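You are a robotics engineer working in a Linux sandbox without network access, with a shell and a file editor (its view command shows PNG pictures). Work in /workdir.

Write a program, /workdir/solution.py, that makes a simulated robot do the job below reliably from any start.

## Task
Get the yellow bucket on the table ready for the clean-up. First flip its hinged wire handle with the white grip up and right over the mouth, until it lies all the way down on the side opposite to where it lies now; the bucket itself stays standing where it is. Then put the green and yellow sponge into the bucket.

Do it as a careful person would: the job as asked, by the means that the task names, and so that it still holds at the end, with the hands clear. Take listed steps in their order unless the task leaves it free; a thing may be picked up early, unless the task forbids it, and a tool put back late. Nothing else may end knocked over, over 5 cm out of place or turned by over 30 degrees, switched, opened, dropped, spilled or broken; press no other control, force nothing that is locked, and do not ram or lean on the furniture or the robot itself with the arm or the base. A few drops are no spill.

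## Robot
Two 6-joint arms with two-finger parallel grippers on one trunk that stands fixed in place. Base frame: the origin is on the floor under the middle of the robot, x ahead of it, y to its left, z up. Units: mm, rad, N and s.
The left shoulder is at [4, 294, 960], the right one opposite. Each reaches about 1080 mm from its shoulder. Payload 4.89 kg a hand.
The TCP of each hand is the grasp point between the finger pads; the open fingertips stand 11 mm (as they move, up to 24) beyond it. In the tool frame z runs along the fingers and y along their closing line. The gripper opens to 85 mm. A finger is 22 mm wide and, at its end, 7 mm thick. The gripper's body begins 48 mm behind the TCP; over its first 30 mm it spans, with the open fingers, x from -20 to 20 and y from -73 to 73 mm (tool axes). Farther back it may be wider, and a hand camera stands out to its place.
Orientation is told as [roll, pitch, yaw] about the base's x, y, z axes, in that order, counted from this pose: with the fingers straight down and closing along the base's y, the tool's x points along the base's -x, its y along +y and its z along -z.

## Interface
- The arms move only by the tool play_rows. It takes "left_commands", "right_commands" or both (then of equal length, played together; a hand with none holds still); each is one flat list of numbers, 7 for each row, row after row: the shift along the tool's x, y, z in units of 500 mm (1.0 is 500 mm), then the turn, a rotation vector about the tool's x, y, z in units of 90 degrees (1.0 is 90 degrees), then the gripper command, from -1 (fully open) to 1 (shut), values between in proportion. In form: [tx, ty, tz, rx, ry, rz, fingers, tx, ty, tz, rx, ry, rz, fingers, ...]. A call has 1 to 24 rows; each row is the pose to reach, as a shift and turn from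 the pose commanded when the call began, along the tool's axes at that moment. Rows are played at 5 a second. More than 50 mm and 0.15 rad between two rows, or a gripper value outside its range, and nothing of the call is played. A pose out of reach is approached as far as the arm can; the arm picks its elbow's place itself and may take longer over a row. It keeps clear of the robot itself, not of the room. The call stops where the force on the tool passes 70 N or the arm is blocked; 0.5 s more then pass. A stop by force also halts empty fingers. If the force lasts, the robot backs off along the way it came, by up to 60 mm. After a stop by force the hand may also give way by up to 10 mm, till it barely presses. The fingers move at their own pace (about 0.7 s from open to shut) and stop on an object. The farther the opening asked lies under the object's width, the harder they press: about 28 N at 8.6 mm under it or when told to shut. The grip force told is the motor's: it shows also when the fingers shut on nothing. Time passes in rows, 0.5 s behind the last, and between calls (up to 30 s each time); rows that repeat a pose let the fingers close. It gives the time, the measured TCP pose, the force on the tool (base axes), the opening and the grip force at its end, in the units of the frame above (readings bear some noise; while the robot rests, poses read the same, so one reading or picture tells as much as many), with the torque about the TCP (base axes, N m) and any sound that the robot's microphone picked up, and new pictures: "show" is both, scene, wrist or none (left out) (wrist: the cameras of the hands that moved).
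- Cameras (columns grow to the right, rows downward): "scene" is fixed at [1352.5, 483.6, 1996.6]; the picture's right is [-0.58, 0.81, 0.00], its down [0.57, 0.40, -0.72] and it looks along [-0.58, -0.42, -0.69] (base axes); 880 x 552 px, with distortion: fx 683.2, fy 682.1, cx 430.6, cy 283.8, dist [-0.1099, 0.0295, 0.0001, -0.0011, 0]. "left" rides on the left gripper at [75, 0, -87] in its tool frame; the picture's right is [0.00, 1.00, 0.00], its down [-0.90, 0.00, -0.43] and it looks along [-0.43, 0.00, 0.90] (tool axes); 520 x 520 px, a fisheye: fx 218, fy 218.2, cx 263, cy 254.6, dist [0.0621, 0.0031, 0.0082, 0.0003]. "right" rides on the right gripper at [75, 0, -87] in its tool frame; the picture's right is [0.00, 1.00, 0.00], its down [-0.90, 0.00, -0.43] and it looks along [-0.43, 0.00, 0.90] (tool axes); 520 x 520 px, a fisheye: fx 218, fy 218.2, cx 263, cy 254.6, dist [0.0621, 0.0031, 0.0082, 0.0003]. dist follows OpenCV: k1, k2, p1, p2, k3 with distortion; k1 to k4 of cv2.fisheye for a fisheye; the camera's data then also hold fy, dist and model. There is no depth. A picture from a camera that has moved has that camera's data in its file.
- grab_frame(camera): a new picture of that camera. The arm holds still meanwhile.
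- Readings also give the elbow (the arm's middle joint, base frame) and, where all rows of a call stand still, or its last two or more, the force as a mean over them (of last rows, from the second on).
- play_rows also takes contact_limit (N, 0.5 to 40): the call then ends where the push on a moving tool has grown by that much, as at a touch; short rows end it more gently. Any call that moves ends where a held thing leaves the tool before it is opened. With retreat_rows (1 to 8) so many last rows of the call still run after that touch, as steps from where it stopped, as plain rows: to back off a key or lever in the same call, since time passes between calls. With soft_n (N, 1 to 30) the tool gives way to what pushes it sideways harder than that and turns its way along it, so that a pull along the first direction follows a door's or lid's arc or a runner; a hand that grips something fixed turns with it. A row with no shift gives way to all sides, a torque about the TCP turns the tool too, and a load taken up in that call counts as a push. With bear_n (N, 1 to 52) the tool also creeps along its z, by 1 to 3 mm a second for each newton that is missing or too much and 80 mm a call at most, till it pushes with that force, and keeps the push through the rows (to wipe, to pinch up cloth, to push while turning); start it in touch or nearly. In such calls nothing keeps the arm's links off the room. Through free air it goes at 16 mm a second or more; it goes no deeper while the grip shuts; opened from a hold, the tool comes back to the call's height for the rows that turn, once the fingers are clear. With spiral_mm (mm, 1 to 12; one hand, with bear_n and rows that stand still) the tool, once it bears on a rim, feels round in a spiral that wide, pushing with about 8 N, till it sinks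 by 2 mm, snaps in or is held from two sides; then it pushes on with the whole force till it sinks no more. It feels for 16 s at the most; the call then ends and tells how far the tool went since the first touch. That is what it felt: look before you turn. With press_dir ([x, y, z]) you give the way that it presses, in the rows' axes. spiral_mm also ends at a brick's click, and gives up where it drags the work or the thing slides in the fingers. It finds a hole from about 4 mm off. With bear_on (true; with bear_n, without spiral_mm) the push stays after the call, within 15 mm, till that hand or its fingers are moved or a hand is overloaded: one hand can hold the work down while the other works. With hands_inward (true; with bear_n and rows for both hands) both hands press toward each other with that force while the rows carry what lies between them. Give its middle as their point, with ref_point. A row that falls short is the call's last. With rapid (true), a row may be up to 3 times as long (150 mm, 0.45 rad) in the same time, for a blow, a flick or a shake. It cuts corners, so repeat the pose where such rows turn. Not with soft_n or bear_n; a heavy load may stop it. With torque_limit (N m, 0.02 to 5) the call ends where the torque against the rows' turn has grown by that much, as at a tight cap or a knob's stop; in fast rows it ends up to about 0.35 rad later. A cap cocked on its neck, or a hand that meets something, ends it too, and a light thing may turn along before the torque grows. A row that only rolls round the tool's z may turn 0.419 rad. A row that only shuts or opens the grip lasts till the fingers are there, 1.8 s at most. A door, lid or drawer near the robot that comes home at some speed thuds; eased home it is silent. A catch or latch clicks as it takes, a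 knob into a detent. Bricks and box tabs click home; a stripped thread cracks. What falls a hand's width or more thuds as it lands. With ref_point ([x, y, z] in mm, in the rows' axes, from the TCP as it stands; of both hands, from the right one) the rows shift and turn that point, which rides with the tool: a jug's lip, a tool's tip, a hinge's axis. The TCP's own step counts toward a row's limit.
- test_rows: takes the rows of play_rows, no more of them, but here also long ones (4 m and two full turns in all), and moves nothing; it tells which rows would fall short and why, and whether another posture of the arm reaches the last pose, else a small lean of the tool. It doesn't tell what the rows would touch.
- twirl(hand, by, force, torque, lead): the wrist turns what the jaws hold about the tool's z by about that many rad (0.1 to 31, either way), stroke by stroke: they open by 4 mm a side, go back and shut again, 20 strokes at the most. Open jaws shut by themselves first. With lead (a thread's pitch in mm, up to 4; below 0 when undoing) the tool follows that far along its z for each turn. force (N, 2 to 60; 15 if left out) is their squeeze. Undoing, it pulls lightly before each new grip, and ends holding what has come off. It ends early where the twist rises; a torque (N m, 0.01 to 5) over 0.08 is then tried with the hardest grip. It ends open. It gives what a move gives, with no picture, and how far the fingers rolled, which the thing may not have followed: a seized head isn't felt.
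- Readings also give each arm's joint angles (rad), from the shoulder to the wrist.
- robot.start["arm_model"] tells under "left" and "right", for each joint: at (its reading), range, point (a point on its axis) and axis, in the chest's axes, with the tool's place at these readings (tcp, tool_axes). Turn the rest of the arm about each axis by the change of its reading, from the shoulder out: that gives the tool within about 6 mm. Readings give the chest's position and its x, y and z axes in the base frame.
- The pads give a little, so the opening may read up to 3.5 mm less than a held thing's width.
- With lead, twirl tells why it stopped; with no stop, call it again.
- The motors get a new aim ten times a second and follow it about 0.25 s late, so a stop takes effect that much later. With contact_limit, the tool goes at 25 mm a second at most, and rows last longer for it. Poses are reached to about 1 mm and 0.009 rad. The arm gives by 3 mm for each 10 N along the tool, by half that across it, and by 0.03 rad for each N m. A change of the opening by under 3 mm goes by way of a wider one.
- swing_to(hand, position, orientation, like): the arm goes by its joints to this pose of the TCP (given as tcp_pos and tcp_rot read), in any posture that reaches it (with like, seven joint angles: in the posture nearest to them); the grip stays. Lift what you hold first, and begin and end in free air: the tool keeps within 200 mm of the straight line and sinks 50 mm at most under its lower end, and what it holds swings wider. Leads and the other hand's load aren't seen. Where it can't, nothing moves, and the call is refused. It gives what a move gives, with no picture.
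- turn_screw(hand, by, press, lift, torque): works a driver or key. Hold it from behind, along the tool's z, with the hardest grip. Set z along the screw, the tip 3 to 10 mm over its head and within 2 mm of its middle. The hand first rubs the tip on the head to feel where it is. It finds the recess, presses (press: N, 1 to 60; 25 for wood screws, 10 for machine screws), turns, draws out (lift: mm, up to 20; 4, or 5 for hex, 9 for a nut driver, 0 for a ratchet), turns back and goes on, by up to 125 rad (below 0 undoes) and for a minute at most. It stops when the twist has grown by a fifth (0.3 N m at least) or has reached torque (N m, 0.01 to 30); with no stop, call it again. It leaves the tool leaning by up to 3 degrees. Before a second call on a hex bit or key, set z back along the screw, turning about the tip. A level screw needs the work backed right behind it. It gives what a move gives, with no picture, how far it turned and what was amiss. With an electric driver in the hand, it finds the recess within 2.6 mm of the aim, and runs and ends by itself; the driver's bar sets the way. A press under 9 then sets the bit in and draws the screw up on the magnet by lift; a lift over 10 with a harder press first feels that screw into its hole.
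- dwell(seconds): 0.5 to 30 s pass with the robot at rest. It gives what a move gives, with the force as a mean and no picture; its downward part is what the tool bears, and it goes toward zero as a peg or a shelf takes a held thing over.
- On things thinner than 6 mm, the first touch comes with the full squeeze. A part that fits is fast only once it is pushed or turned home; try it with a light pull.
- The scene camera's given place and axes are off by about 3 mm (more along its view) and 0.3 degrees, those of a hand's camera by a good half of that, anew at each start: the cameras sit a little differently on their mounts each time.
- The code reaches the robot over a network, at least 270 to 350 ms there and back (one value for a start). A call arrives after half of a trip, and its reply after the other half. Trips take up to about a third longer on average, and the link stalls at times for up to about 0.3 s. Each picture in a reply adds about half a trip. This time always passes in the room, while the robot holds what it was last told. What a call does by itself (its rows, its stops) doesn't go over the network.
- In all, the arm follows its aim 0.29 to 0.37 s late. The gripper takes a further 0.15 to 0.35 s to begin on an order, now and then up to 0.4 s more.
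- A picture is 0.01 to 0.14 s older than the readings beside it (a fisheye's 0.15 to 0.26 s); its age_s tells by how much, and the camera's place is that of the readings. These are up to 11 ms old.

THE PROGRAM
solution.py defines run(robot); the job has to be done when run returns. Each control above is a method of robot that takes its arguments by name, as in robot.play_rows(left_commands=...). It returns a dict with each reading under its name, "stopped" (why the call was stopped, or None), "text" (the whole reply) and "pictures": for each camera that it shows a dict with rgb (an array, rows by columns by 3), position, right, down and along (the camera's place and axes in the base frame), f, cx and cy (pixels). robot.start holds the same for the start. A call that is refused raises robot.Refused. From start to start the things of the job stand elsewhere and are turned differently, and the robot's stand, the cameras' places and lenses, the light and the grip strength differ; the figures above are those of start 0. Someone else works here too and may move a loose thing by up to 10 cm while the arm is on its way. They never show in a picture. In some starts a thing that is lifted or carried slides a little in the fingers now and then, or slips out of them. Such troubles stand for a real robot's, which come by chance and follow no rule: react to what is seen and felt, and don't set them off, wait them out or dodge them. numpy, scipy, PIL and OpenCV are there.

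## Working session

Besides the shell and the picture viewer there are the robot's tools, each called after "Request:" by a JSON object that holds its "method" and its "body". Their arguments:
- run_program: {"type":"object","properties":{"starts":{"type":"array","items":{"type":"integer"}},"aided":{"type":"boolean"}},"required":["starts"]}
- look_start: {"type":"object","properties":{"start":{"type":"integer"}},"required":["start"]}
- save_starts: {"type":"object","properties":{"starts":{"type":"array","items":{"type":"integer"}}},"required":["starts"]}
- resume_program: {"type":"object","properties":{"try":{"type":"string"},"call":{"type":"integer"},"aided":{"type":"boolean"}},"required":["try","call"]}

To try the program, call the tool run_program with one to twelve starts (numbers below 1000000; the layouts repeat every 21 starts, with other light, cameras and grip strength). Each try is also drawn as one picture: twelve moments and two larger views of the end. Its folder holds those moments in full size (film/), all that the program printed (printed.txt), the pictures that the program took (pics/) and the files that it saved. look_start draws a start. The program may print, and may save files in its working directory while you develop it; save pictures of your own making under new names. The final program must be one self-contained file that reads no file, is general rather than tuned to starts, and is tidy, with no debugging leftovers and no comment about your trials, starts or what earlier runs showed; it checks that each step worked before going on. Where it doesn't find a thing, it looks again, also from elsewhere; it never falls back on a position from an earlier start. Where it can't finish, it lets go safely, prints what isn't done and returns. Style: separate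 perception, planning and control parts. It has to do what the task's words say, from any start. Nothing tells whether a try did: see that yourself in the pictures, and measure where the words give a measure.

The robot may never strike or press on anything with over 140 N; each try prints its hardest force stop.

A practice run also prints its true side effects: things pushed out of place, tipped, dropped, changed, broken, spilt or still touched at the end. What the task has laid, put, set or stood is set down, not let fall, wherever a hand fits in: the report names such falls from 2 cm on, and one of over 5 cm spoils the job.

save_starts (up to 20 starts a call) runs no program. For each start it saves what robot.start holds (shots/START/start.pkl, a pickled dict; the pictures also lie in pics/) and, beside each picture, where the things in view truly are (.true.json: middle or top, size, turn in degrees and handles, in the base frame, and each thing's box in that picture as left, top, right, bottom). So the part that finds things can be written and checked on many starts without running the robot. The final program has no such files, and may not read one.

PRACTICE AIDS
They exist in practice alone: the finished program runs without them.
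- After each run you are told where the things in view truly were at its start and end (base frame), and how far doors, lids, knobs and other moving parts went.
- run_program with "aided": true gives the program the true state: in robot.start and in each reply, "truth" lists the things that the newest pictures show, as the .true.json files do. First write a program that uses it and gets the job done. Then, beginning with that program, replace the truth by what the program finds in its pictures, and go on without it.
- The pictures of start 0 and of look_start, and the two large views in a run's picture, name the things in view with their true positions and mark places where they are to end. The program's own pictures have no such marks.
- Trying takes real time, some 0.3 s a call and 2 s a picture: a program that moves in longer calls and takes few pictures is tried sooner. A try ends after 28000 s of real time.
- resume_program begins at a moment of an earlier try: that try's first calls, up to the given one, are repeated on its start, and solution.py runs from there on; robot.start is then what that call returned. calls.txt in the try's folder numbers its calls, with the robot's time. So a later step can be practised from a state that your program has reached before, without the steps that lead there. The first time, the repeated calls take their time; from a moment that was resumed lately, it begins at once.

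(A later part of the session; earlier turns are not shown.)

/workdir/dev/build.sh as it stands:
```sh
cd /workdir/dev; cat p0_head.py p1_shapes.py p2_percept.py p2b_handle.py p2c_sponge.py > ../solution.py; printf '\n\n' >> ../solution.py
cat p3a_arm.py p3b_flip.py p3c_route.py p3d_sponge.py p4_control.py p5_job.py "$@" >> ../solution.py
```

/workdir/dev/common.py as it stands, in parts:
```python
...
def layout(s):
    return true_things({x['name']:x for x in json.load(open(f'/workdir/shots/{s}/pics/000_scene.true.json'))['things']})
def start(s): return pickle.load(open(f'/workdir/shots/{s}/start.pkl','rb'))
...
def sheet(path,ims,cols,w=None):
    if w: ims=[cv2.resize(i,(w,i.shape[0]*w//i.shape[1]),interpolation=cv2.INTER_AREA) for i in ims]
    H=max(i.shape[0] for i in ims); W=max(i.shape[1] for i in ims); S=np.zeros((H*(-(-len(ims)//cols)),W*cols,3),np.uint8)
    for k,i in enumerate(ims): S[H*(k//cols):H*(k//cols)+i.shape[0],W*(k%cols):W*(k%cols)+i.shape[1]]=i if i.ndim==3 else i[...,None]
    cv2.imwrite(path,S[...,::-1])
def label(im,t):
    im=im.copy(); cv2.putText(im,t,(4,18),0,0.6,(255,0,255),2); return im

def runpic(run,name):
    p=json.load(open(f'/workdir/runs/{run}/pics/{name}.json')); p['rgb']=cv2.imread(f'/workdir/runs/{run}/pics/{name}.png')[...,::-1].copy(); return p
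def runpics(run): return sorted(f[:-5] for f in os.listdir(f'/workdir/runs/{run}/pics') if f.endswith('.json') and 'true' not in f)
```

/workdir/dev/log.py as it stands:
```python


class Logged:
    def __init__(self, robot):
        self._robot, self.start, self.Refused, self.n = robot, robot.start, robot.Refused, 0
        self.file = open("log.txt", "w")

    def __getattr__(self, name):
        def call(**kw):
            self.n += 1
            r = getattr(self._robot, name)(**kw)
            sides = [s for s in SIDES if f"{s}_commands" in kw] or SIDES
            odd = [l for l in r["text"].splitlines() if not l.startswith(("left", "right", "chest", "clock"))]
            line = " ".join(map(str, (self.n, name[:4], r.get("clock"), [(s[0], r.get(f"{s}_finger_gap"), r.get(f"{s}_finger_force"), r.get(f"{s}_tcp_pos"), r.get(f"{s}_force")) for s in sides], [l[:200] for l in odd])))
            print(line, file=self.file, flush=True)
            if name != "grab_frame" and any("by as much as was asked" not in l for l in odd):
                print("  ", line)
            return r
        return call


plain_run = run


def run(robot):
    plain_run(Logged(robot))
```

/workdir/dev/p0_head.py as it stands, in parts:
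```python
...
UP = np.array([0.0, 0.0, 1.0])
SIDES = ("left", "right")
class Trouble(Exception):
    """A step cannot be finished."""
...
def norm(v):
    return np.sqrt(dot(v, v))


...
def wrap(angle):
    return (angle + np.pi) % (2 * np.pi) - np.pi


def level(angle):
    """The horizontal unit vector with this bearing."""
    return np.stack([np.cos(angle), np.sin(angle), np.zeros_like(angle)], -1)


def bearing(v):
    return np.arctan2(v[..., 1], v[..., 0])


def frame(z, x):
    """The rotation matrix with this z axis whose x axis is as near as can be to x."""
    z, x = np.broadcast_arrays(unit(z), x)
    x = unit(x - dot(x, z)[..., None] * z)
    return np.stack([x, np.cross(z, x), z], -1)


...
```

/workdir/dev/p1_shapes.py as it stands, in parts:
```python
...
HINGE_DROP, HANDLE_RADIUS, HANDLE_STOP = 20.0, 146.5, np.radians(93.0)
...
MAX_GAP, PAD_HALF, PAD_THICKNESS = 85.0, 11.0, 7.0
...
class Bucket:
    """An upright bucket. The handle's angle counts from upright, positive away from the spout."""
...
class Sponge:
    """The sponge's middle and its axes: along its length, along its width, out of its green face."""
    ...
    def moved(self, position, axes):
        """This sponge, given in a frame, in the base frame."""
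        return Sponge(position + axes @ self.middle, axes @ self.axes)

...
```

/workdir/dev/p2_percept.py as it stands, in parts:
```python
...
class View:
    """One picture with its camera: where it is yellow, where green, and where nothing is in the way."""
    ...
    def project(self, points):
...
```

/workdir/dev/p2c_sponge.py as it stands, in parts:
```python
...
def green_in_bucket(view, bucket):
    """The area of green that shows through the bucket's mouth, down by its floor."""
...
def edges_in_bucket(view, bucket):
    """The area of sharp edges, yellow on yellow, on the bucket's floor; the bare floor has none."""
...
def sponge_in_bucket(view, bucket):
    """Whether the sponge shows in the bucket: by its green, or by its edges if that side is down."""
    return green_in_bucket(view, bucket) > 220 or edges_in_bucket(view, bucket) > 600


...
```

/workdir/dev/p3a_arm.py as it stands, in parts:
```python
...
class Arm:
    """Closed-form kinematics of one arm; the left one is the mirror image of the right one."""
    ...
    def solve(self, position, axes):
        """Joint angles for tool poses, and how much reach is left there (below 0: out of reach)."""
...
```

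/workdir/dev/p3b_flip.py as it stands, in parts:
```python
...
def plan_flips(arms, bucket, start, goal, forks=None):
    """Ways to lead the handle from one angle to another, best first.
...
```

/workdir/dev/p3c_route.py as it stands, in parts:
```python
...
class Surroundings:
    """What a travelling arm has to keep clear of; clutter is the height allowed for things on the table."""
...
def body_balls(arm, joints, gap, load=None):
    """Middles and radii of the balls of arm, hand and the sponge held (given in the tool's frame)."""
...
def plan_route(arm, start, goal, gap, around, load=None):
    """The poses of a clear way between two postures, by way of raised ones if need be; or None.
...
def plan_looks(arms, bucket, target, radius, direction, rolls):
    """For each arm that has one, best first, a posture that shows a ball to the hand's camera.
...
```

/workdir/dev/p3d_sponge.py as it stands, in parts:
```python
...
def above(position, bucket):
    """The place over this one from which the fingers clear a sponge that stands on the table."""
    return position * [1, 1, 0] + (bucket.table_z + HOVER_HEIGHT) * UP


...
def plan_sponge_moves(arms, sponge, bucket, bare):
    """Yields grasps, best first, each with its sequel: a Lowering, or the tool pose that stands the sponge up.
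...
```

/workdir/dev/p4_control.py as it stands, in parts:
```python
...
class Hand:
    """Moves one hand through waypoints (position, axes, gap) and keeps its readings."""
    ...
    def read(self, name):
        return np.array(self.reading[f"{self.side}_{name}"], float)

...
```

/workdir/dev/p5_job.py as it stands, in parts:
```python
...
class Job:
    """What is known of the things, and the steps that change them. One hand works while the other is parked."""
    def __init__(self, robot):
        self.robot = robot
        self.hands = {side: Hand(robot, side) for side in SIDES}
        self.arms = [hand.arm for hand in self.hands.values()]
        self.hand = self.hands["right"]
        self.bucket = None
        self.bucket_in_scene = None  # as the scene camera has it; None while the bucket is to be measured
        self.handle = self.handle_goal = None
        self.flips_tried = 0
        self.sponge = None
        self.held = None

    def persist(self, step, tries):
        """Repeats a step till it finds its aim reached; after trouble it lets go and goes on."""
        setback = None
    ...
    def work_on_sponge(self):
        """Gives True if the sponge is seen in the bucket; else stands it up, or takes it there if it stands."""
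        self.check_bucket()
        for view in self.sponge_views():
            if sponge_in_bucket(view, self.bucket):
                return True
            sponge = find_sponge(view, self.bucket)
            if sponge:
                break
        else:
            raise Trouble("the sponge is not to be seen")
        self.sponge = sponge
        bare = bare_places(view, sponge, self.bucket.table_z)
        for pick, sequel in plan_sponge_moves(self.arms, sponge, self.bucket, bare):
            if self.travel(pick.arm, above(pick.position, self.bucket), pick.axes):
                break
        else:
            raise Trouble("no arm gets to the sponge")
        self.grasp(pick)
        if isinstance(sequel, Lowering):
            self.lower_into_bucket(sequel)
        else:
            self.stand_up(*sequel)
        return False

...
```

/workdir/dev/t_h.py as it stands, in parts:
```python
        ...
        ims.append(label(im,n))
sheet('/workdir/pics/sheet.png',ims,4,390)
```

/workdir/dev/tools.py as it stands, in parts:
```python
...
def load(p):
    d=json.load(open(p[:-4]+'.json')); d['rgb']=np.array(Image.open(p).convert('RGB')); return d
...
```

Request:
{"method": "run_program", "body": {"starts": [77798,480038,200,20301,333333,909,45678,150150,7007,818181]}}

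```text
start 77798: the program ran to its end; ended at 158 s after 64 calls; force stops 0; side effects: none; picture: runs/032_start77798/film.png
truly, at the start (base frame, mm): bucket handle middle [845.0, -315.0, 1018.0], turned to 93.0 degrees (shut 93.0, open -93.0); sponge middle [552.0, 173.0, 796.0]; bucket middle [938.0, -221.0, 912.0], turned -45.0 degrees
truly, at the end (base frame, mm): bucket handle middle [1032.0, -128.0, 1018.0], turned to -93.0 degrees (shut 93.0, open -93.0); bucket middle [938.0, -222.0, 912.0], turned -45.0 degrees
truly, parts that move: bucket handle turns from 93 (shut) to -93 (open) degrees: 93 at the start, -93 to 93 on the way, -93 at the end
Done: flipping the handle.
Done: putting the sponge in.

start 480038: the program ran to its end; ended at 175 s after 67 calls; force stops 0; side effects: none; picture: runs/032_start480038/film.png
truly, at the start (base frame, mm): bucket handle middle [780.0, -53.0, 1018.0], turned to 93.0 degrees (shut 93.0, open -93.0); sponge middle [605.0, 175.0, 796.0]; bucket middle [905.0, -96.0, 912.0], turned -109.0 degrees
truly, at the end (base frame, mm): bucket handle middle [1030.0, -140.0, 1018.0], turned to -93.0 degrees (shut 93.0, open -93.0); sponge middle [873.0, -103.0, 831.0]; bucket middle [905.0, -96.0, 912.0], turned -109.0 degrees
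truly, parts that move: bucket handle turns from 93 (shut) to -93 (open) degrees: 93 at the start, -93 to 93 on the way, -93 at the end
Done: flipping the handle.
Done: putting the sponge in.

start 200: the program ran to its end; ended at 160 s after 65 calls; force stops 0; side effects: none; picture: runs/032_start200/film.png
truly, at the start (base frame, mm): bucket handle middle [1012.0, -288.0, 1018.0], turned to 93.0 degrees (shut 93.0, open -93.0); sponge middle [653.0, 227.0, 796.0]; bucket middle [991.0, -157.0, 912.0], turned 9.0 degrees
truly, at the end (base frame, mm): bucket handle middle [971.0, -25.0, 1018.0], turned to -93.0 degrees (shut 93.0, open -93.0); sponge middle [997.0, -169.0, 831.0]; bucket middle [991.0, -156.0, 912.0], turned 9.0 degrees
truly, parts that move: bucket handle turns from 93 (shut) to -93 (open) degrees: 93 at the start, -93 to 93 on the way, -93 at the end
Done: flipping the handle.
Done: putting the sponge in.

start 20301: the program ran to its end; ended at 182 s after 72 calls; force stops 0; side effects: none; picture: runs/032_start20301/film.png
truly, at the start (base frame, mm): bucket handle middle [1100.0, -349.0, 1018.0], turned to 93.0 degrees (shut 93.0, open -93.0); sponge middle [448.0, 104.0, 796.0]; bucket middle [1025.0, -239.0, 912.0], turned 34.0 degrees
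truly, at the end (base frame, mm): bucket handle middle [950.0, -130.0, 1018.0], turned to -93.0 degrees (shut 93.0, open -93.0); sponge middle [1042.0, -249.0, 831.0]; bucket middle [1025.0, -239.0, 912.0], turned 34.0 degrees
truly, parts that move: bucket handle turns from 93 (shut) to -93 (open) degrees: 93 at the start, -93 to 93 on the way, -93 at the end
Done: flipping the handle.
Done: putting the sponge in.

start 333333: the program ran to its end; ended at 158 s after 65 calls; force stops 0; side effects: none; picture: runs/032_start333333/film.png
truly, at the start (base frame, mm): bucket handle middle [930.0, -232.0, 1018.0], turned to 93.0 degrees (shut 93.0, open -93.0); sponge middle [500.0, 244.0, 796.0]; bucket middle [838.0, -136.0, 912.0], turned 44.0 degrees
truly, at the end (base frame, mm): bucket handle middle [745.0, -40.0, 1018.0], turned to -93.0 degrees (shut 93.0, open -93.0); sponge middle [806.0, -157.0, 831.0]; bucket middle [837.0, -136.0, 912.0], turned 44.0 degrees
truly, parts that move: bucket handle turns from 93 (shut) to -93 (open) degrees: 93 at the start, -93 to 93 on the way, -93 at the end
Done: flipping the handle.
Done: putting the sponge in.

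start 909: the program ran to its end; ended at 161 s after 65 calls; force stops 0; side effects: none; picture: runs/032_start909/film.png
truly, at the start (base frame, mm): bucket handle middle [645.0, -183.0, 1018.0], turned to 93.0 degrees (shut 93.0, open -93.0); sponge middle [445.0, 165.0, 796.0]; bucket middle [711.0, -68.0, 912.0], turned -30.0 degrees
truly, at the end (base frame, mm): bucket handle middle [777.0, 47.0, 1018.0], turned to -93.0 degrees (shut 93.0, open -93.0); sponge middle [682.0, -92.0, 831.0]; bucket middle [711.0, -68.0, 912.0], turned -30.0 degrees
truly, parts that move: bucket handle turns from 93 (shut) to -93 (open) degrees: 93 at the start, -93 to 93 on the way, -93 at the end
Done: flipping the handle.
Done: putting the sponge in.

start 45678: the program ran to its end; ended at 182 s after 71 calls; force stops 0; side effects: none; picture: runs/032_start45678/film.png
truly, at the start (base frame, mm): bucket handle middle [947.0, 36.0, 1018.0], turned to 93.0 degrees (shut 93.0, open -93.0); sponge middle [530.0, 105.0, 796.0]; bucket middle [864.0, -68.0, 912.0], turned 141.0 degrees
truly, at the end (base frame, mm): bucket handle middle [782.0, -170.0, 1018.0], turned to -93.0 degrees (shut 93.0, open -93.0); sponge middle [839.0, -77.0, 831.0]; bucket middle [866.0, -66.0, 912.0], turned 141.0 degrees
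truly, parts that move: bucket handle turns from 93 (shut) to -93 (open) degrees: 93 at the start, -93 to 93 on the way, -93 at the end
Done: flipping the handle.
Done: putting the sponge in.

start 150150: the program ran to its end; ended at 145 s after 60 calls; force stops 0; side effects: none; picture: runs/032_start150150/film.png
truly, at the start (base frame, mm): bucket handle middle [930.0, -232.0, 1018.0], turned to 93.0 degrees (shut 93.0, open -93.0); sponge middle [500.0, 244.0, 796.0]; bucket middle [838.0, -136.0, 912.0], turned 44.0 degrees
truly, at the end (base frame, mm): bucket handle middle [746.0, -41.0, 1018.0], turned to -93.0 degrees (shut 93.0, open -93.0); sponge middle [809.0, -155.0, 831.0]; bucket middle [838.0, -137.0, 912.0], turned 44.0 degrees
truly, parts that move: bucket handle turns from 93 (shut) to -93 (open) degrees: 93 at the start, -93 to 93 on the way, -93 at the end
Done: flipping the handle.
Done: putting the sponge in.

start 7007: the program ran to its end; ended at 189 s after 71 calls; force stops 0; side effects: none; picture: runs/032_start7007/film.png
truly, at the start (base frame, mm): bucket handle middle [845.0, -315.0, 1018.0], turned to 93.0 degrees (shut 93.0, open -93.0); sponge middle [552.0, 173.0, 796.0]; bucket middle [938.0, -221.0, 912.0], turned -45.0 degrees
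truly, at the end (base frame, mm): bucket handle middle [1032.0, -128.0, 1018.0], turned to -93.0 degrees (shut 93.0, open -93.0); sponge middle [917.0, -236.0, 831.0]; bucket middle [938.0, -222.0, 912.0], turned -45.0 degrees
truly, parts that move: bucket handle turns from 93 (shut) to -93 (open) degrees: 93 at the start, -93 to 93 on the way, -93 at the end
Done: flipping the handle.
Done: putting the sponge in.

start 818181: the program ran to its end; ended at 148 s after 63 calls; force stops 0; side effects: none; picture: runs/032_start818181/film.png
truly, at the start (base frame, mm): bucket handle middle [930.0, -232.0, 1018.0], turned to 93.0 degrees (shut 93.0, open -93.0); sponge middle [500.0, 244.0, 796.0]; bucket middle [838.0, -136.0, 912.0], turned 44.0 degrees
truly, at the end (base frame, mm): bucket handle middle [746.0, -41.0, 1018.0], turned to -93.0 degrees (shut 93.0, open -93.0); sponge middle [808.0, -160.0, 831.0]; bucket middle [838.0, -136.0, 912.0], turned 44.0 degrees
truly, parts that move: bucket handle turns from 93 (shut) to -93 (open) degrees: 93 at the start, -93 to 93 on the way, -93 at the end
Done: flipping the handle.
Done: putting the sponge in.
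```

```bash
cd /workdir/dev; cat > v2.py <<'E'
from common import *
ims=[]
for run in sorted(os.listdir('/workdir/runs')):
    if run[:3] not in sys.argv[1:]: continue
    n=[n for n in runpics(run) if 'scene' not in n][-1]; p=runpic(run,n); v=View(p); s=int(run.split('start')[1]); b,_=layout(s%21)
    c=v.project(b.top-200*UP).astype(int)
    ims.append(label(np.pad(p['rgb'],((150,150),(150,150),(0,0)))[c[1]+20:c[1]+280,c[0]+20:c[0]+280],f"{s} g{green_in_bucket(v,b):.0f} e{edges_in_bucket(v,b):.0f}"))
sheet('/workdir/pics/sheet.png',ims,6 if len(ims)>10 else 5)
E
python v2.py 032; tail -14 ../runs/032_start20301/log.txt | cut -c1-200
```

```text
59 play 151.6 [('r', 20.7, 6.3, [777.0, 2.6, 1186.5], [-0.5, 0.3, 0.3])] []
60 play 155.3 [('r', 20.7, 6.4, [977.4, -253.8, 1185.0], [0.2, -1.0, -0.3])] []
61 grab None [('l', None, None, None, None), ('r', None, None, None, None)] ['taken']
62 play 159.0 [('r', 20.7, 5.8, [1013.6, -251.6, 938.5], [-0.3, 0.7, 0.8])] []
63 play 161.8 [('r', 20.7, 6.8, [1013.3, -250.7, 891.6], [0.5, 0.0, 0.6])] []
64 play 163.7 [('r', 66.0, 0.1, [1013.3, -250.7, 891.8], [0.1, 0.1, 0.4])] []
65 play 165.2 [('r', 66.0, 0.0, [1012.7, -251.1, 932.1], [0.0, -0.3, 0.3])] []
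66 play 167.4 [('r', 18.7, 0.0, [1012.7, -251.0, 932.2], [0.5, -0.3, 0.1])] []
67 play 170.8 [('r', 18.7, 0.1, [976.0, -252.4, 1184.9], [-0.2, -0.5, -0.2])] []
68 play 173.3 [('r', 84.7, 0.1, [976.1, -252.3, 1184.7], [-0.5, -0.9, 0.3])] []
69 grab None [('l', None, None, None, None), ('r', None, None, None, None)] ['taken']
70 grab None [('l', None, None, None, None), ('r', None, None, None, None)] ['taken']
71 play 178.1 [('r', 84.7, 0.0, [726.2, -388.6, 1340.3], [-0.8, 0.6, -0.2])] []
72 play 182.1 [('r', 84.7, 0.1, [383.2, -395.8, 1407.7], [1.6, 0.0, -0.2])] []
```

View /workdir/pics/sheet.png

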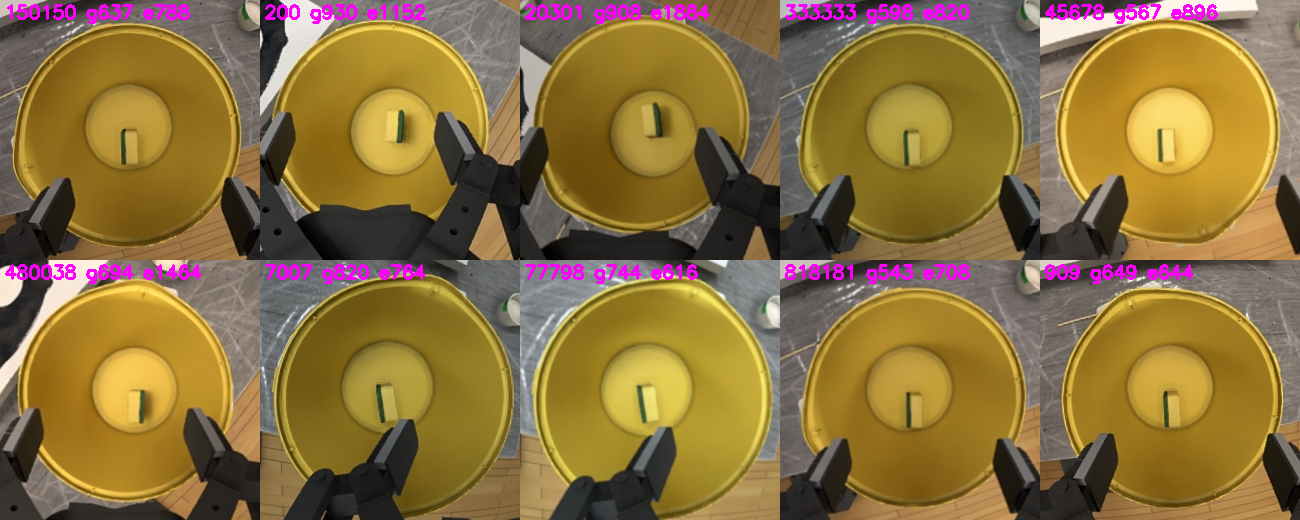

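```bash
cd /workdir/dev; cat > faults.py <<'E'


def run(robot):
    global find_sponge, take_view
    things = robot.start["truth"]
    things = things["things"] if isinstance(things, dict) else things
    pivot = next(t for t in things if t["name"] == "bucket handle")["pivot"]
    fault = min(FAULTS.items(), key=lambda kv: np.hypot(kv[0][0] - pivot[0], kv[0][1] - pivot[1]))[1]
    print("FAULT", fault)
    fired = []

    def lose(hand, waypoints, share):
        plain_follow(hand, waypoints[:max(1, int(share * len(waypoints)))])
        gap = hand.aim[2]
        plain_follow(hand, [(*hand.aim[:2], 80.0)] * 2); plain_follow(hand, [(*hand.aim[:2], gap)] * 2)
        print("  lost at", hand.aim[0].round())
        return "the held thing left the tool"

    plain_follow = Hand.follow
    def follow(hand, waypoints, **options):
        import inspect
        stack = [f.function for f in inspect.stack()]
        if not fired:
            if fault == "slip turn" and "stand_up" in stack and "move" in stack or fault == "slip carry" and "lower_into_bucket" in stack and "move" in stack:
                fired.append(1); return lose(hand, waypoints, 0.45)
            if fault == "slip lower" and "lower_into_bucket" in stack and "move" not in stack:
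                fired.append(1); return lose(hand, waypoints, 0.3)
            if fault.startswith("flip") and "lead_handle" in stack and len(waypoints) > 20:
                fired.append(1); plain_follow(hand, waypoints[:int(float(fault[4:]) * len(waypoints))]); return "blocked"
        return plain_follow(hand, waypoints, **options)
    Hand.follow = follow

    plain_find = find_sponge
    def find_sponge(view, bucket):
        s = plain_find(view, bucket)
        if s and fault == "moved sponge" and not fired:
            fired.append(1); return Sponge(s.middle + [-40, 80, 0], Rotation.from_rotvec(0.4 * UP).as_matrix() @ s.axes)
        return s

    def displace(job):
        fired.append(1)
        job.bucket = replace(job.bucket, top=job.bucket.top + [-50, -60, 0]); job.bucket_in_scene = replace(job.bucket_in_scene, top=job.bucket_in_scene.top + [-50, -60, 0])
    plain_read, plain_grasp = Job.read_handle, Job.grasp
    def read_handle(job):
        a = plain_read(job)
        if fault == "moved bucket" and not fired: displace(job)
        return a
    def grasp(job, pick):
        plain_grasp(job, pick)
        if fault == "moved bucket late" and not fired and abs(pick.axes[2, 2]) > 0.99: displace(job)
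    Job.read_handle, Job.grasp = read_handle, grasp

    if fault == "blind":
        def take_view(robot, camera):
            p = robot.grab_frame(camera=camera)["pictures"][camera]
            if camera == "scene" or not fired and norm(np.array(p["along"]) - start_along[camera]) < 0.05:
                p["rgb"] = p["rgb"] * 0 + 90
            elif camera != "scene":
                fired.append(1)
            return View(p)
        start_along = {c: np.array(robot.start["pictures"][c]["along"]) for c in SIDES}
    plain_run(Logged(robot))


E
cat > mkfault.py <<'E'
from common import *
f={}
for a in sys.argv[1:]:
    s,name=a.split(':'); b,_=layout(int(s)%21); f[(int(b.top[0]),int(b.top[1]))]=name
open('/workdir/dev/faultmap.py','w').write('FAULTS = %r\n'%f)
E
python mkfault.py "1:slip turn" "3:slip carry" "4:slip lower" "5:moved sponge" "7:moved bucket" "8:moved bucket late" "9:blind" "12:flip0.3" "17:flip0.6"; sh build.sh log.py faults.py faultmap.py; cd ..; python -c "import solution"; python -c "
import pickle;print(open('shots/0/pics/000_scene.true.json').read()[:500])"
```

```text
{"time_s": 0.0, "things": [{"name": "bucket handle", "centre": [930.0, -232.0, 1018.0], "handles": [[939.0, -241.0, 1017.0]], "moves": "turns", "axis": [0.72, 0.69, 0.0], "pivot": [838.0, -136.0, 1025.0], "now": 93.0, "shut_open": [93.0, -93.0], "box": [235, 364, 325, 444]}, {"name": "sponge", "centre": [500.0, 244.0, 796.0], "corners": [[551.0, 260.0, 797.0], [465.0, 285.0, 783.0], [448.0, 228.0, 797.0], [534.0, 203.0, 809.0]], "top_z": 812.0, "box": [549, 396, 602, 445]}, {"name": "bucket", "c
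```

Request:
{"method": "run_program", "body": {"starts": [1,3,4,5,7,8,9,12,17], "aided": true}}

```text
start 1: the program ran to its end; ended at 220 s after 85 calls; force stops 0; side effects: none; picture: runs/033_start1/film.png
truly, at the start (base frame, mm): bucket handle middle [972.0, -9.0, 1018.0], turned to 93.0 degrees (shut 93.0, open -93.0); sponge middle [667.0, 148.0, 796.0]; bucket middle [902.0, -121.0, 912.0], turned 148.0 degrees
truly, at the end (base frame, mm): bucket handle middle [831.0, -233.0, 1018.0], turned to -93.0 degrees (shut 93.0, open -93.0); sponge middle [883.0, -137.0, 831.0]; bucket middle [901.0, -121.0, 912.0], turned 148.0 degrees
truly, parts that move: bucket handle turns from 93 (shut) to -93 (open) degrees: 93 at the start, -93 to 93 on the way, -93 at the end
FAULT slip turn
Done: flipping the handle.
  lost at [654. 133. 914.]
Setback: left hand: the held thing left the tool.
Done: putting the sponge in.

start 3: the program ran to its end; ended at 265 s after 103 calls; force stops 0; side effects: none; picture: runs/033_start3/film.png
truly, at the start (base frame, mm): bucket handle middle [947.0, 36.0, 1018.0], turned to 93.0 degrees (shut 93.0, open -93.0); sponge middle [530.0, 105.0, 796.0]; bucket middle [864.0, -68.0, 912.0], turned 141.0 degrees
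truly, at the end (base frame, mm): bucket handle middle [781.0, -171.0, 1018.0], turned to -93.0 degrees (shut 93.0, open -93.0); sponge middle [843.0, -68.0, 831.0]; bucket middle [864.0, -68.0, 912.0], turned 141.0 degrees
truly, parts that move: bucket handle turns from 93 (shut) to -93 (open) degrees: 93 at the start, -93 to 93 on the way, -93 at the end
FAULT slip carry
Done: flipping the handle.
   62 play 162.1 [('r', 81.2, 0.1, [695.1, 73.6, 1167.8], [-1.0, -0.9, -0.2])] ['heard: thud']
  lost at [ 696.   71. 1167.]
Setback: right hand: the held thing left the tool.
Done: putting the sponge in.

start 4: the program ran to its end; ended at 157 s after 67 calls; force stops 0; side effects: sponge was dropped, not set down; sponge was let fall 21 cm into its place; picture: runs/033_start4/film.png
truly, at the start (base frame, mm): bucket handle middle [773.0, -171.0, 1018.0], turned to 93.0 degrees (shut 93.0, open -93.0); sponge middle [560.0, 317.0, 796.0]; bucket middle [839.0, -56.0, 912.0], turned -30.0 degrees
truly, at the end (base frame, mm): bucket handle middle [905.0, 59.0, 1018.0], turned to -93.0 degrees (shut 93.0, open -93.0); sponge middle [865.0, -20.0, 817.0]; bucket middle [839.0, -56.0, 912.0], turned -30.0 degrees
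truly, parts that move: bucket handle turns from 93 (shut) to -93 (open) degrees: 93 at the start, -93 to 93 on the way, -93 at the end
FAULT slip lower
Done: flipping the handle.
   54 play 128.2 [('r', 79.9, 0.1, [792.3, -71.8, 1086.8], [0.8, 0.4, -0.1])] ['heard: thud']
  lost at [ 791.  -70. 1085.]
Setback: right hand: the held thing left the tool.
Done: putting the sponge in.

start 5: the program ran to its end; ended at 164 s after 69 calls; force stops 0; side effects: none; picture: runs/033_start5/film.png
truly, at the start (base frame, mm): bucket handle middle [862.0, -21.0, 1018.0], turned to 93.0 degrees (shut 93.0, open -93.0); sponge middle [561.0, 192.0, 796.0]; bucket middle [809.0, -143.0, 912.0], turned 157.0 degrees
truly, at the end (base frame, mm): bucket handle middle [756.0, -262.0, 1018.0], turned to -93.0 degrees (shut 93.0, open -93.0); sponge middle [805.0, -157.0, 831.0]; bucket middle [810.0, -140.0, 912.0], turned 156.0 degrees
truly, parts that move: bucket handle turns from 93 (shut) to -93 (open) degrees: 93 at the start, -93 to 93 on the way, -93 at the end
FAULT moved sponge
Done: flipping the handle.
Setback: the sponge is not seen where it was.
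Done: putting the sponge in.

start 7: the program ran to its end; ended at 177 s after 72 calls; force stops 0; side effects: none; picture: runs/033_start7/film.png
truly, at the start (base frame, mm): bucket handle middle [1002.0, -362.0, 1018.0], turned to 93.0 degrees (shut 93.0, open -93.0); sponge middle [646.0, -31.0, 796.0]; bucket middle [904.0, -273.0, 912.0], turned 47.0 degrees
truly, at the end (base frame, mm): bucket handle middle [805.0, -183.0, 1018.0], turned to -93.0 degrees (shut 93.0, open -93.0); sponge middle [872.0, -288.0, 831.0]; bucket middle [904.0, -272.0, 912.0], turned 48.0 degrees
truly, parts that move: bucket handle turns from 93 (shut) to -93 (open) degrees: 93 at the start, -93 to 93 on the way, -93 at the end
FAULT moved bucket
Setback: the bucket is not seen where it was.
Done: flipping the handle.
Done: putting the sponge in.

start 8: the program ran to its end; ended at 217 s after 89 calls; force stops 0; side effects: none; picture: runs/033_start8/film.png
truly, at the start (base frame, mm): bucket handle middle [898.0, -66.0, 1018.0], turned to 93.0 degrees (shut 93.0, open -93.0); sponge middle [471.0, 190.0, 796.0]; bucket middle [860.0, -193.0, 912.0], turned 163.0 degrees
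truly, at the end (base frame, mm): bucket handle middle [822.0, -321.0, 1018.0], turned to -93.0 degrees (shut 93.0, open -93.0); sponge middle [832.0, -214.0, 831.0]; bucket middle [860.0, -194.0, 912.0], turned 163.0 degrees
truly, parts that move: bucket handle turns from 93 (shut) to -93 (open) degrees: 93 at the start, -93 to 93 on the way, -93 at the end
FAULT moved bucket late
Done: flipping the handle.
Setback: the bucket is not seen where it was.
Done: putting the sponge in.

start 9: the program ran to its end; ended at 201 s after 77 calls; force stops 0; side effects: none; picture: runs/033_start9/film.png
truly, at the start (base frame, mm): bucket handle middle [1031.0, -46.0, 1018.0], turned to 93.0 degrees (shut 93.0, open -93.0); sponge middle [578.0, 87.0, 796.0]; bucket middle [931.0, -134.0, 912.0], turned 131.0 degrees
truly, at the end (base frame, mm): bucket handle middle [832.0, -221.0, 1018.0], turned to -93.0 degrees (shut 93.0, open -93.0); sponge middle [919.0, -137.0, 831.0]; bucket middle [931.0, -134.0, 912.0], turned 131.0 degrees
truly, parts that move: bucket handle turns from 93 (shut) to -93 (open) degrees: 93 at the start, -93 to 93 on the way, -93 at the end
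FAULT blind
Done: flipping the handle.
Done: putting the sponge in.

start 12: the program ran to its end; ended at 223 s after 94 calls; force stops 0; side effects: none; picture: runs/033_start12/film.png
truly, at the start (base frame, mm): bucket handle middle [657.0, 130.0, 1018.0], turned to 93.0 degrees (shut 93.0, open -93.0); sponge middle [515.0, 200.0, 796.0]; bucket middle [752.0, 37.0, 912.0], turned -134.0 degrees
truly, at the end (base frame, mm): bucket handle middle [848.0, -56.0, 1018.0], turned to -93.0 degrees (shut 93.0, open -93.0); sponge middle [726.0, 60.0, 831.0]; bucket middle [753.0, 36.0, 912.0], turned -134.0 degrees
truly, parts that move: bucket handle turns from 93 (shut) to -93 (open) degrees: 93 at the start, -93 to 93 on the way, -93 at the end
FAULT flip0.3
Setback: right hand: blocked.
Done: flipping the handle.
Done: putting the sponge in.

start 17: the program ran to its end; ended at 188 s after 77 calls; force stops 0; side effects: none; picture: runs/033_start17/film.png
truly, at the start (base frame, mm): bucket handle middle [762.0, -71.0, 1018.0], turned to 93.0 degrees (shut 93.0, open -93.0); sponge middle [426.0, 433.0, 796.0]; bucket middle [850.0, 28.0, 912.0], turned -42.0 degrees
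truly, at the end (base frame, mm): bucket handle middle [938.0, 128.0, 1018.0], turned to -93.0 degrees (shut 93.0, open -93.0); sponge middle [824.0, 36.0, 831.0]; bucket middle [850.0, 29.0, 912.0], turned -42.0 degrees
truly, parts that move: bucket handle turns from 93 (shut) to -93 (open) degrees: 93 at the start, -93 to 93 on the way, -93 at the end
FAULT flip0.6
Setback: left hand: blocked.
Done: flipping the handle.
Done: putting the sponge in.
```

```bash
cd /workdir/dev; python - <<'E'
s=open('p5_job.py').read()
s=s.replace('''        self.held = None

    def persist''','''        self.held = None
        self.set_on_floor = False

    def persist''')
s=s.replace('''            if sponge_in_bucket(view, self.bucket):
                return True
''','''            if sponge_in_bucket(view, self.bucket):
                if not self.set_on_floor:
                    print("The sponge fell into the bucket before it could be set down.")
                return True
''')
s=s.replace('''                self.held = None
                return
        raise Trouble("the sponge clings''','''                self.held, self.set_on_floor = None, True
                return
        raise Trouble("the sponge clings''')
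open('p5_job.py','w').write(s)
E
cat > t_mc.py <<'E'
from common import *
rng=np.random.default_rng(int(sys.argv[1]))
L=[layout(s) for s in range(21)]
X=np.array([[*b.top[:2],*sp.middle[:2]] for b,sp in L]); mu,C=X.mean(0),np.cov(X.T)*1.5
st=start(0); arms=[Arm(st,x) for x in SIDES]
n=0
while n<int(sys.argv[2]):
    x=rng.multivariate_normal(mu,C)
    if norm(x[:2]-x[2:])<260: continue
    n+=1
    b=Bucket(np.r_[x[:2],1045.],rng.uniform(-np.pi,np.pi)); sp=Sponge(np.r_[x[2:],796.],frame(UP,level(rng.uniform(-np.pi,np.pi))))
    def around(arm,angle,clutter=100.):
        o=arms[1-arms.index(arm)]; return Surroundings(b,[angle],body_balls(o,Arm.PARKED,MAX_GAP),clutter)
    flips=plan_flips(arms,b,HANDLE_STOP,-HANDLE_STOP)
    f=next((f for f in flips if plan_route(f.arm,Arm.PARKED,f.arm.solve(*f.enter[0][:2])[0],MAX_GAP,around(f.arm,HANDLE_STOP))),None)
    back=f and plan_route(f.arm,f.arm.solve(*f.leave[-1][:2])[0],Arm.PARKED,MAX_GAP,around(f.arm,-HANDLE_STOP)) is not None
    looks=all(plan_looks(arms,b,b.top,160,UP,[r]) for r in(np.pi/2,-np.pi/2))
    bare=np.r_[sp.middle[:2],780.]+np.multiply.outer([0,35,70,110,160],level(np.radians(np.arange(-40,140,40)))).reshape(-1,3)
    r=next(plan_sponge_moves(arms,sp,b,bare),None); low=None; route=None
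    if r:
        st2=r[0].load.moved(*r[1]); r2=next(plan_sponge_moves(arms,st2,b,bare),None)
        if r2 and isinstance(r2[1],Lowering):
            p,w=r2; low=int(w.height)
            route=plan_route(p.arm,p.arm.solve(above(p.position,b),p.axes)[0],p.arm.solve(*w.poses[0])[0],p.gap,around(p.arm,-HANDLE_STOP),p.load) is not None
    ok=f and f.cost<200 and back and looks and low is not None and low<=18 and route
    print('ok ' if ok else 'BAD',x.round(),'spout %.0f'%np.degrees(b.spout),'flip',f and (f.arm.side,round(f.cost)),len(flips),'back',back,'looks',looks,'low',low,'route',route,flush=True)
E
python t_mc.py 1 40 > /tmp/a.txt & python t_mc.py 2 40 > /tmp/b.txt; wait; cat /tmp/a.txt /tmp/b.txt | grep -c ^ok;  cat /tmp/a.txt /tmp/b.txt | grep BAD
```

```text
52
BAD [ 933. -171.  598.   85.] spout -5 flip ('right', 446) 2 back True looks True low 0 route True
BAD [1094. -394.  663. -134.] spout -122 flip None 0 back None looks True low None route None
BAD [ 967. -178.  628.  158.] spout 4 flip None 0 back None looks True low 0 route True
BAD [ 901. -147.  696.  213.] spout 136 flip ('right', 2) 2 back True looks True low None route None
BAD [ 984. -107.  702.  296.] spout -43 flip ('right', 5) 2 back True looks True low None route None
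BAD [ 978. -207.  627.  139.] spout -152 flip None 0 back None looks True low 0 route True
BAD [ 879. -124.  551.  155.] spout -174 flip None 0 back None looks True low 0 route True
BAD [ 921. -183.  415.  147.] spout -19 flip ('right', 222) 2 back True looks True low 0 route True
BAD [1062. -360.  859.    2.] spout -40 flip None 0 back None looks True low None route None
BAD [921. -86. 448. 189.] spout 167 flip None 0 back None looks True low 0 route True
BAD [ 972. -209.  626.   53.] spout 4 flip None 0 back None looks True low 0 route True
BAD [ 934. -193.  667.   72.] spout -145 flip None 0 back None looks True low 0 route True
BAD [990. -55. 471. 177.] spout 36 flip None 0 back None looks True low 40 route True
BAD [ 894. -171.  508.  101.] spout 168 flip None 0 back None looks True low 0 route True
BAD [ 910. -126.  726.  299.] spout 73 flip ('left', 3) 4 back True looks True low None route None
BAD [974. -49. 612. 215.] spout -4 flip None 0 back None looks True low 28 route True
BAD [ 859. -227.  561.  -70.] spout -165 flip None 0 back None looks True low 0 route True
BAD [920. -81. 670. 110.] spout -176 flip None 0 back None looks True low 0 route True
BAD [ 961. -282.  521.   89.] spout 166 flip None 0 back None looks True low 0 route True
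BAD [ 987. -225.  723.  211.] spout -161 flip None 0 back None looks True low None route None
BAD [872.  20. 509. 249.] spout 166 flip None 0 back None looks True low 0 route True
BAD [884.  18. 515. 361.] spout -175 flip None 0 back None looks True low 0 route True
BAD [ 852. -102.  477.  317.] spout -5 flip ('right', 220) 2 back True looks True low 0 route True
BAD [ 975. -155.  811.  198.] spout -9 flip None 0 back None looks True low None route None
BAD [ 914. -241.  679. -114.] spout -176 flip None 0 back None looks True low 0 route True
BAD [ 986. -158.  806.   30.] spout 44 flip None 0 back None looks True low 0 route True
BAD [ 955. -286.  541.  -13.] spout -123 flip None 0 back None looks True low 0 route True
BAD [1060. -267.  576.  170.] spout -29 flip None 0 back None looks True low None route None
```

```bash
cd /workdir/dev; cat > t_map.py <<'E'
from common import *
st=start(0); arms=[Arm(st,x) for x in SIDES]
for top in eval(sys.argv[1]):
    row=[]
    for rel in range(-180,180,20):
        t=np.r_[top,1045.]; b=Bucket(t,bearing(t)+np.radians(rel))
        f=plan_flips(arms,b,HANDLE_STOP,-HANDLE_STOP)
        row.append('   -' if not f else '%4d'%f[0].cost)
    print('%12s'%(top,),''.join(row),flush=True)
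E
python t_map.py "[(800,-80),(900,-120),(960,-170)]" > /tmp/a.txt & python t_map.py "[(860,20),(900,-260),(1020,-240)]" > /tmp/b.txt; wait; python -c "
print(' '*12,''.join('%4d'%r for r in range(-180,180,20)))"; cat /tmp/a.txt /tmp/b.txt; python - <<'E'
from common import *
st=start(0); a=Arm(st,'right'); print(a.upper,a.fore,a.wrist,a.tool,a.offsets,a.base,a.low,a.high)
for s in range(21):
    b,sp=layout(s); c=start(s)
    print(s,b.top[:2].round(),'rel %.0f'%np.degrees(wrap(b.spout-bearing(b.top))),'grip0',(b.top-146*level(b.spout))[:2].round(),'grip1',(b.top+146*level(b.spout))[:2].round(),'sponge',sp.middle[:2])
E
```

```text
             -180-160-140-120-100 -80 -60 -40 -20   0  20  40  60  80 100 120 140 160
  (800, -80)    3   2   1   1   1   1   1   1   2   3   3   1   1   1   1   1   1   2
 (900, -120)    -   -   7   1   2   1   1   1   3 225   -   7   1   2   1   1   1   3
 (960, -170)    -   -   -  15   -   1   1   1 221 874   -   -  16 221   1   1   1   -
   (860, 20)    -   2   1   1   1   1   1   1   4 225   3   1   1   1   1   1   1   4
 (900, -260)    -   -   -  20   5   1   1   1   2 220 444 446 223   5   1   1   1   2
(1020, -240)    -   -   -   -   -   1   1   4 658   -   -   -   - 227   1   1   3   -
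424.9322308526536 392.04490887560775 99.94938999999998 242.04247330942601 [138.   7. 134.] [  60.  -420.2  960. ] [-3.  -1.7 -inf -1.2  0.2 -3.1] [3.  2.  2.9 4.8 2.6 3.1]
0 [ 838. -136.] rel 143 grip0 [ 939. -241.] grip1 [737. -31.] sponge [500. 244.]
1 [ 902. -121.] rel -114 grip0 [979.   3.] grip1 [ 825. -245.] sponge [667. 148.]
2 [ 876. -128.] rel -96 grip0 [911.  14.] grip1 [ 841. -270.] sponge [396. 277.]
3 [864. -68.] rel -124 grip0 [956.  45.] grip1 [ 772. -181.] sponge [530. 105.]
4 [839. -56.] rel 64 grip0 [ 766. -182.] grip1 [912.  70.] sponge [560. 317.]
5 [ 809. -143.] rel -103 grip0 [866.  -9.] grip1 [ 752. -277.] sponge [561. 192.]
6 [711. -68.] rel 65 grip0 [ 638. -194.] grip1 [784.  58.] sponge [445. 166.]
7 [ 904. -273.] rel 154 grip0 [1011. -373.] grip1 [ 797. -173.] sponge [646. -31.]
8 [ 860. -193.] rel -94 grip0 [903. -53.] grip1 [ 817. -333.] sponge [471. 190.]
9 [ 931. -134.] rel -131 grip0 [1041.  -38.] grip1 [ 821. -230.] sponge [578.  87.]
10 [ 893. -113.] rel -136 grip0 [1010.  -25.] grip1 [ 776. -201.] sponge [590.  24.]
11 [ 991. -157.] rel 108 grip0 [1014. -301.] grip1 [968. -13.] sponge [653. 227.]
12 [752.  37.] rel -47 grip0 [647. 138.] grip1 [857. -64.] sponge [515. 200.]
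13 [ 845. -135.] rel -75 grip0 [830.  10.] grip1 [ 860. -280.] sponge [629. 213.]
14 [ 938. -221.] rel 58 grip0 [ 835. -324.] grip1 [1041. -118.] sponge [552. 173.]
15 [1025. -240.] rel 137 grip0 [1107. -361.] grip1 [ 943. -119.] sponge [448. 104.]
16 [ 910. -113.] rel 63 grip0 [ 828. -234.] grip1 [992.   8.] sponge [716. 105.]
17 [850.  28.] rel 46 grip0 [752. -80.] grip1 [948. 136.] sponge [426. 433.]
18 [909. -33.] rel 141 grip0 [1019. -129.] grip1 [799.  63.] sponge [660. 111.]
19 [829. -33.] rel -24 grip0 [698.  31.] grip1 [960. -97.] sponge [341. 241.]
20 [905. -96.] rel -13 grip0 [767. -48.] grip1 [1043. -144.] sponge [605. 175.]
```

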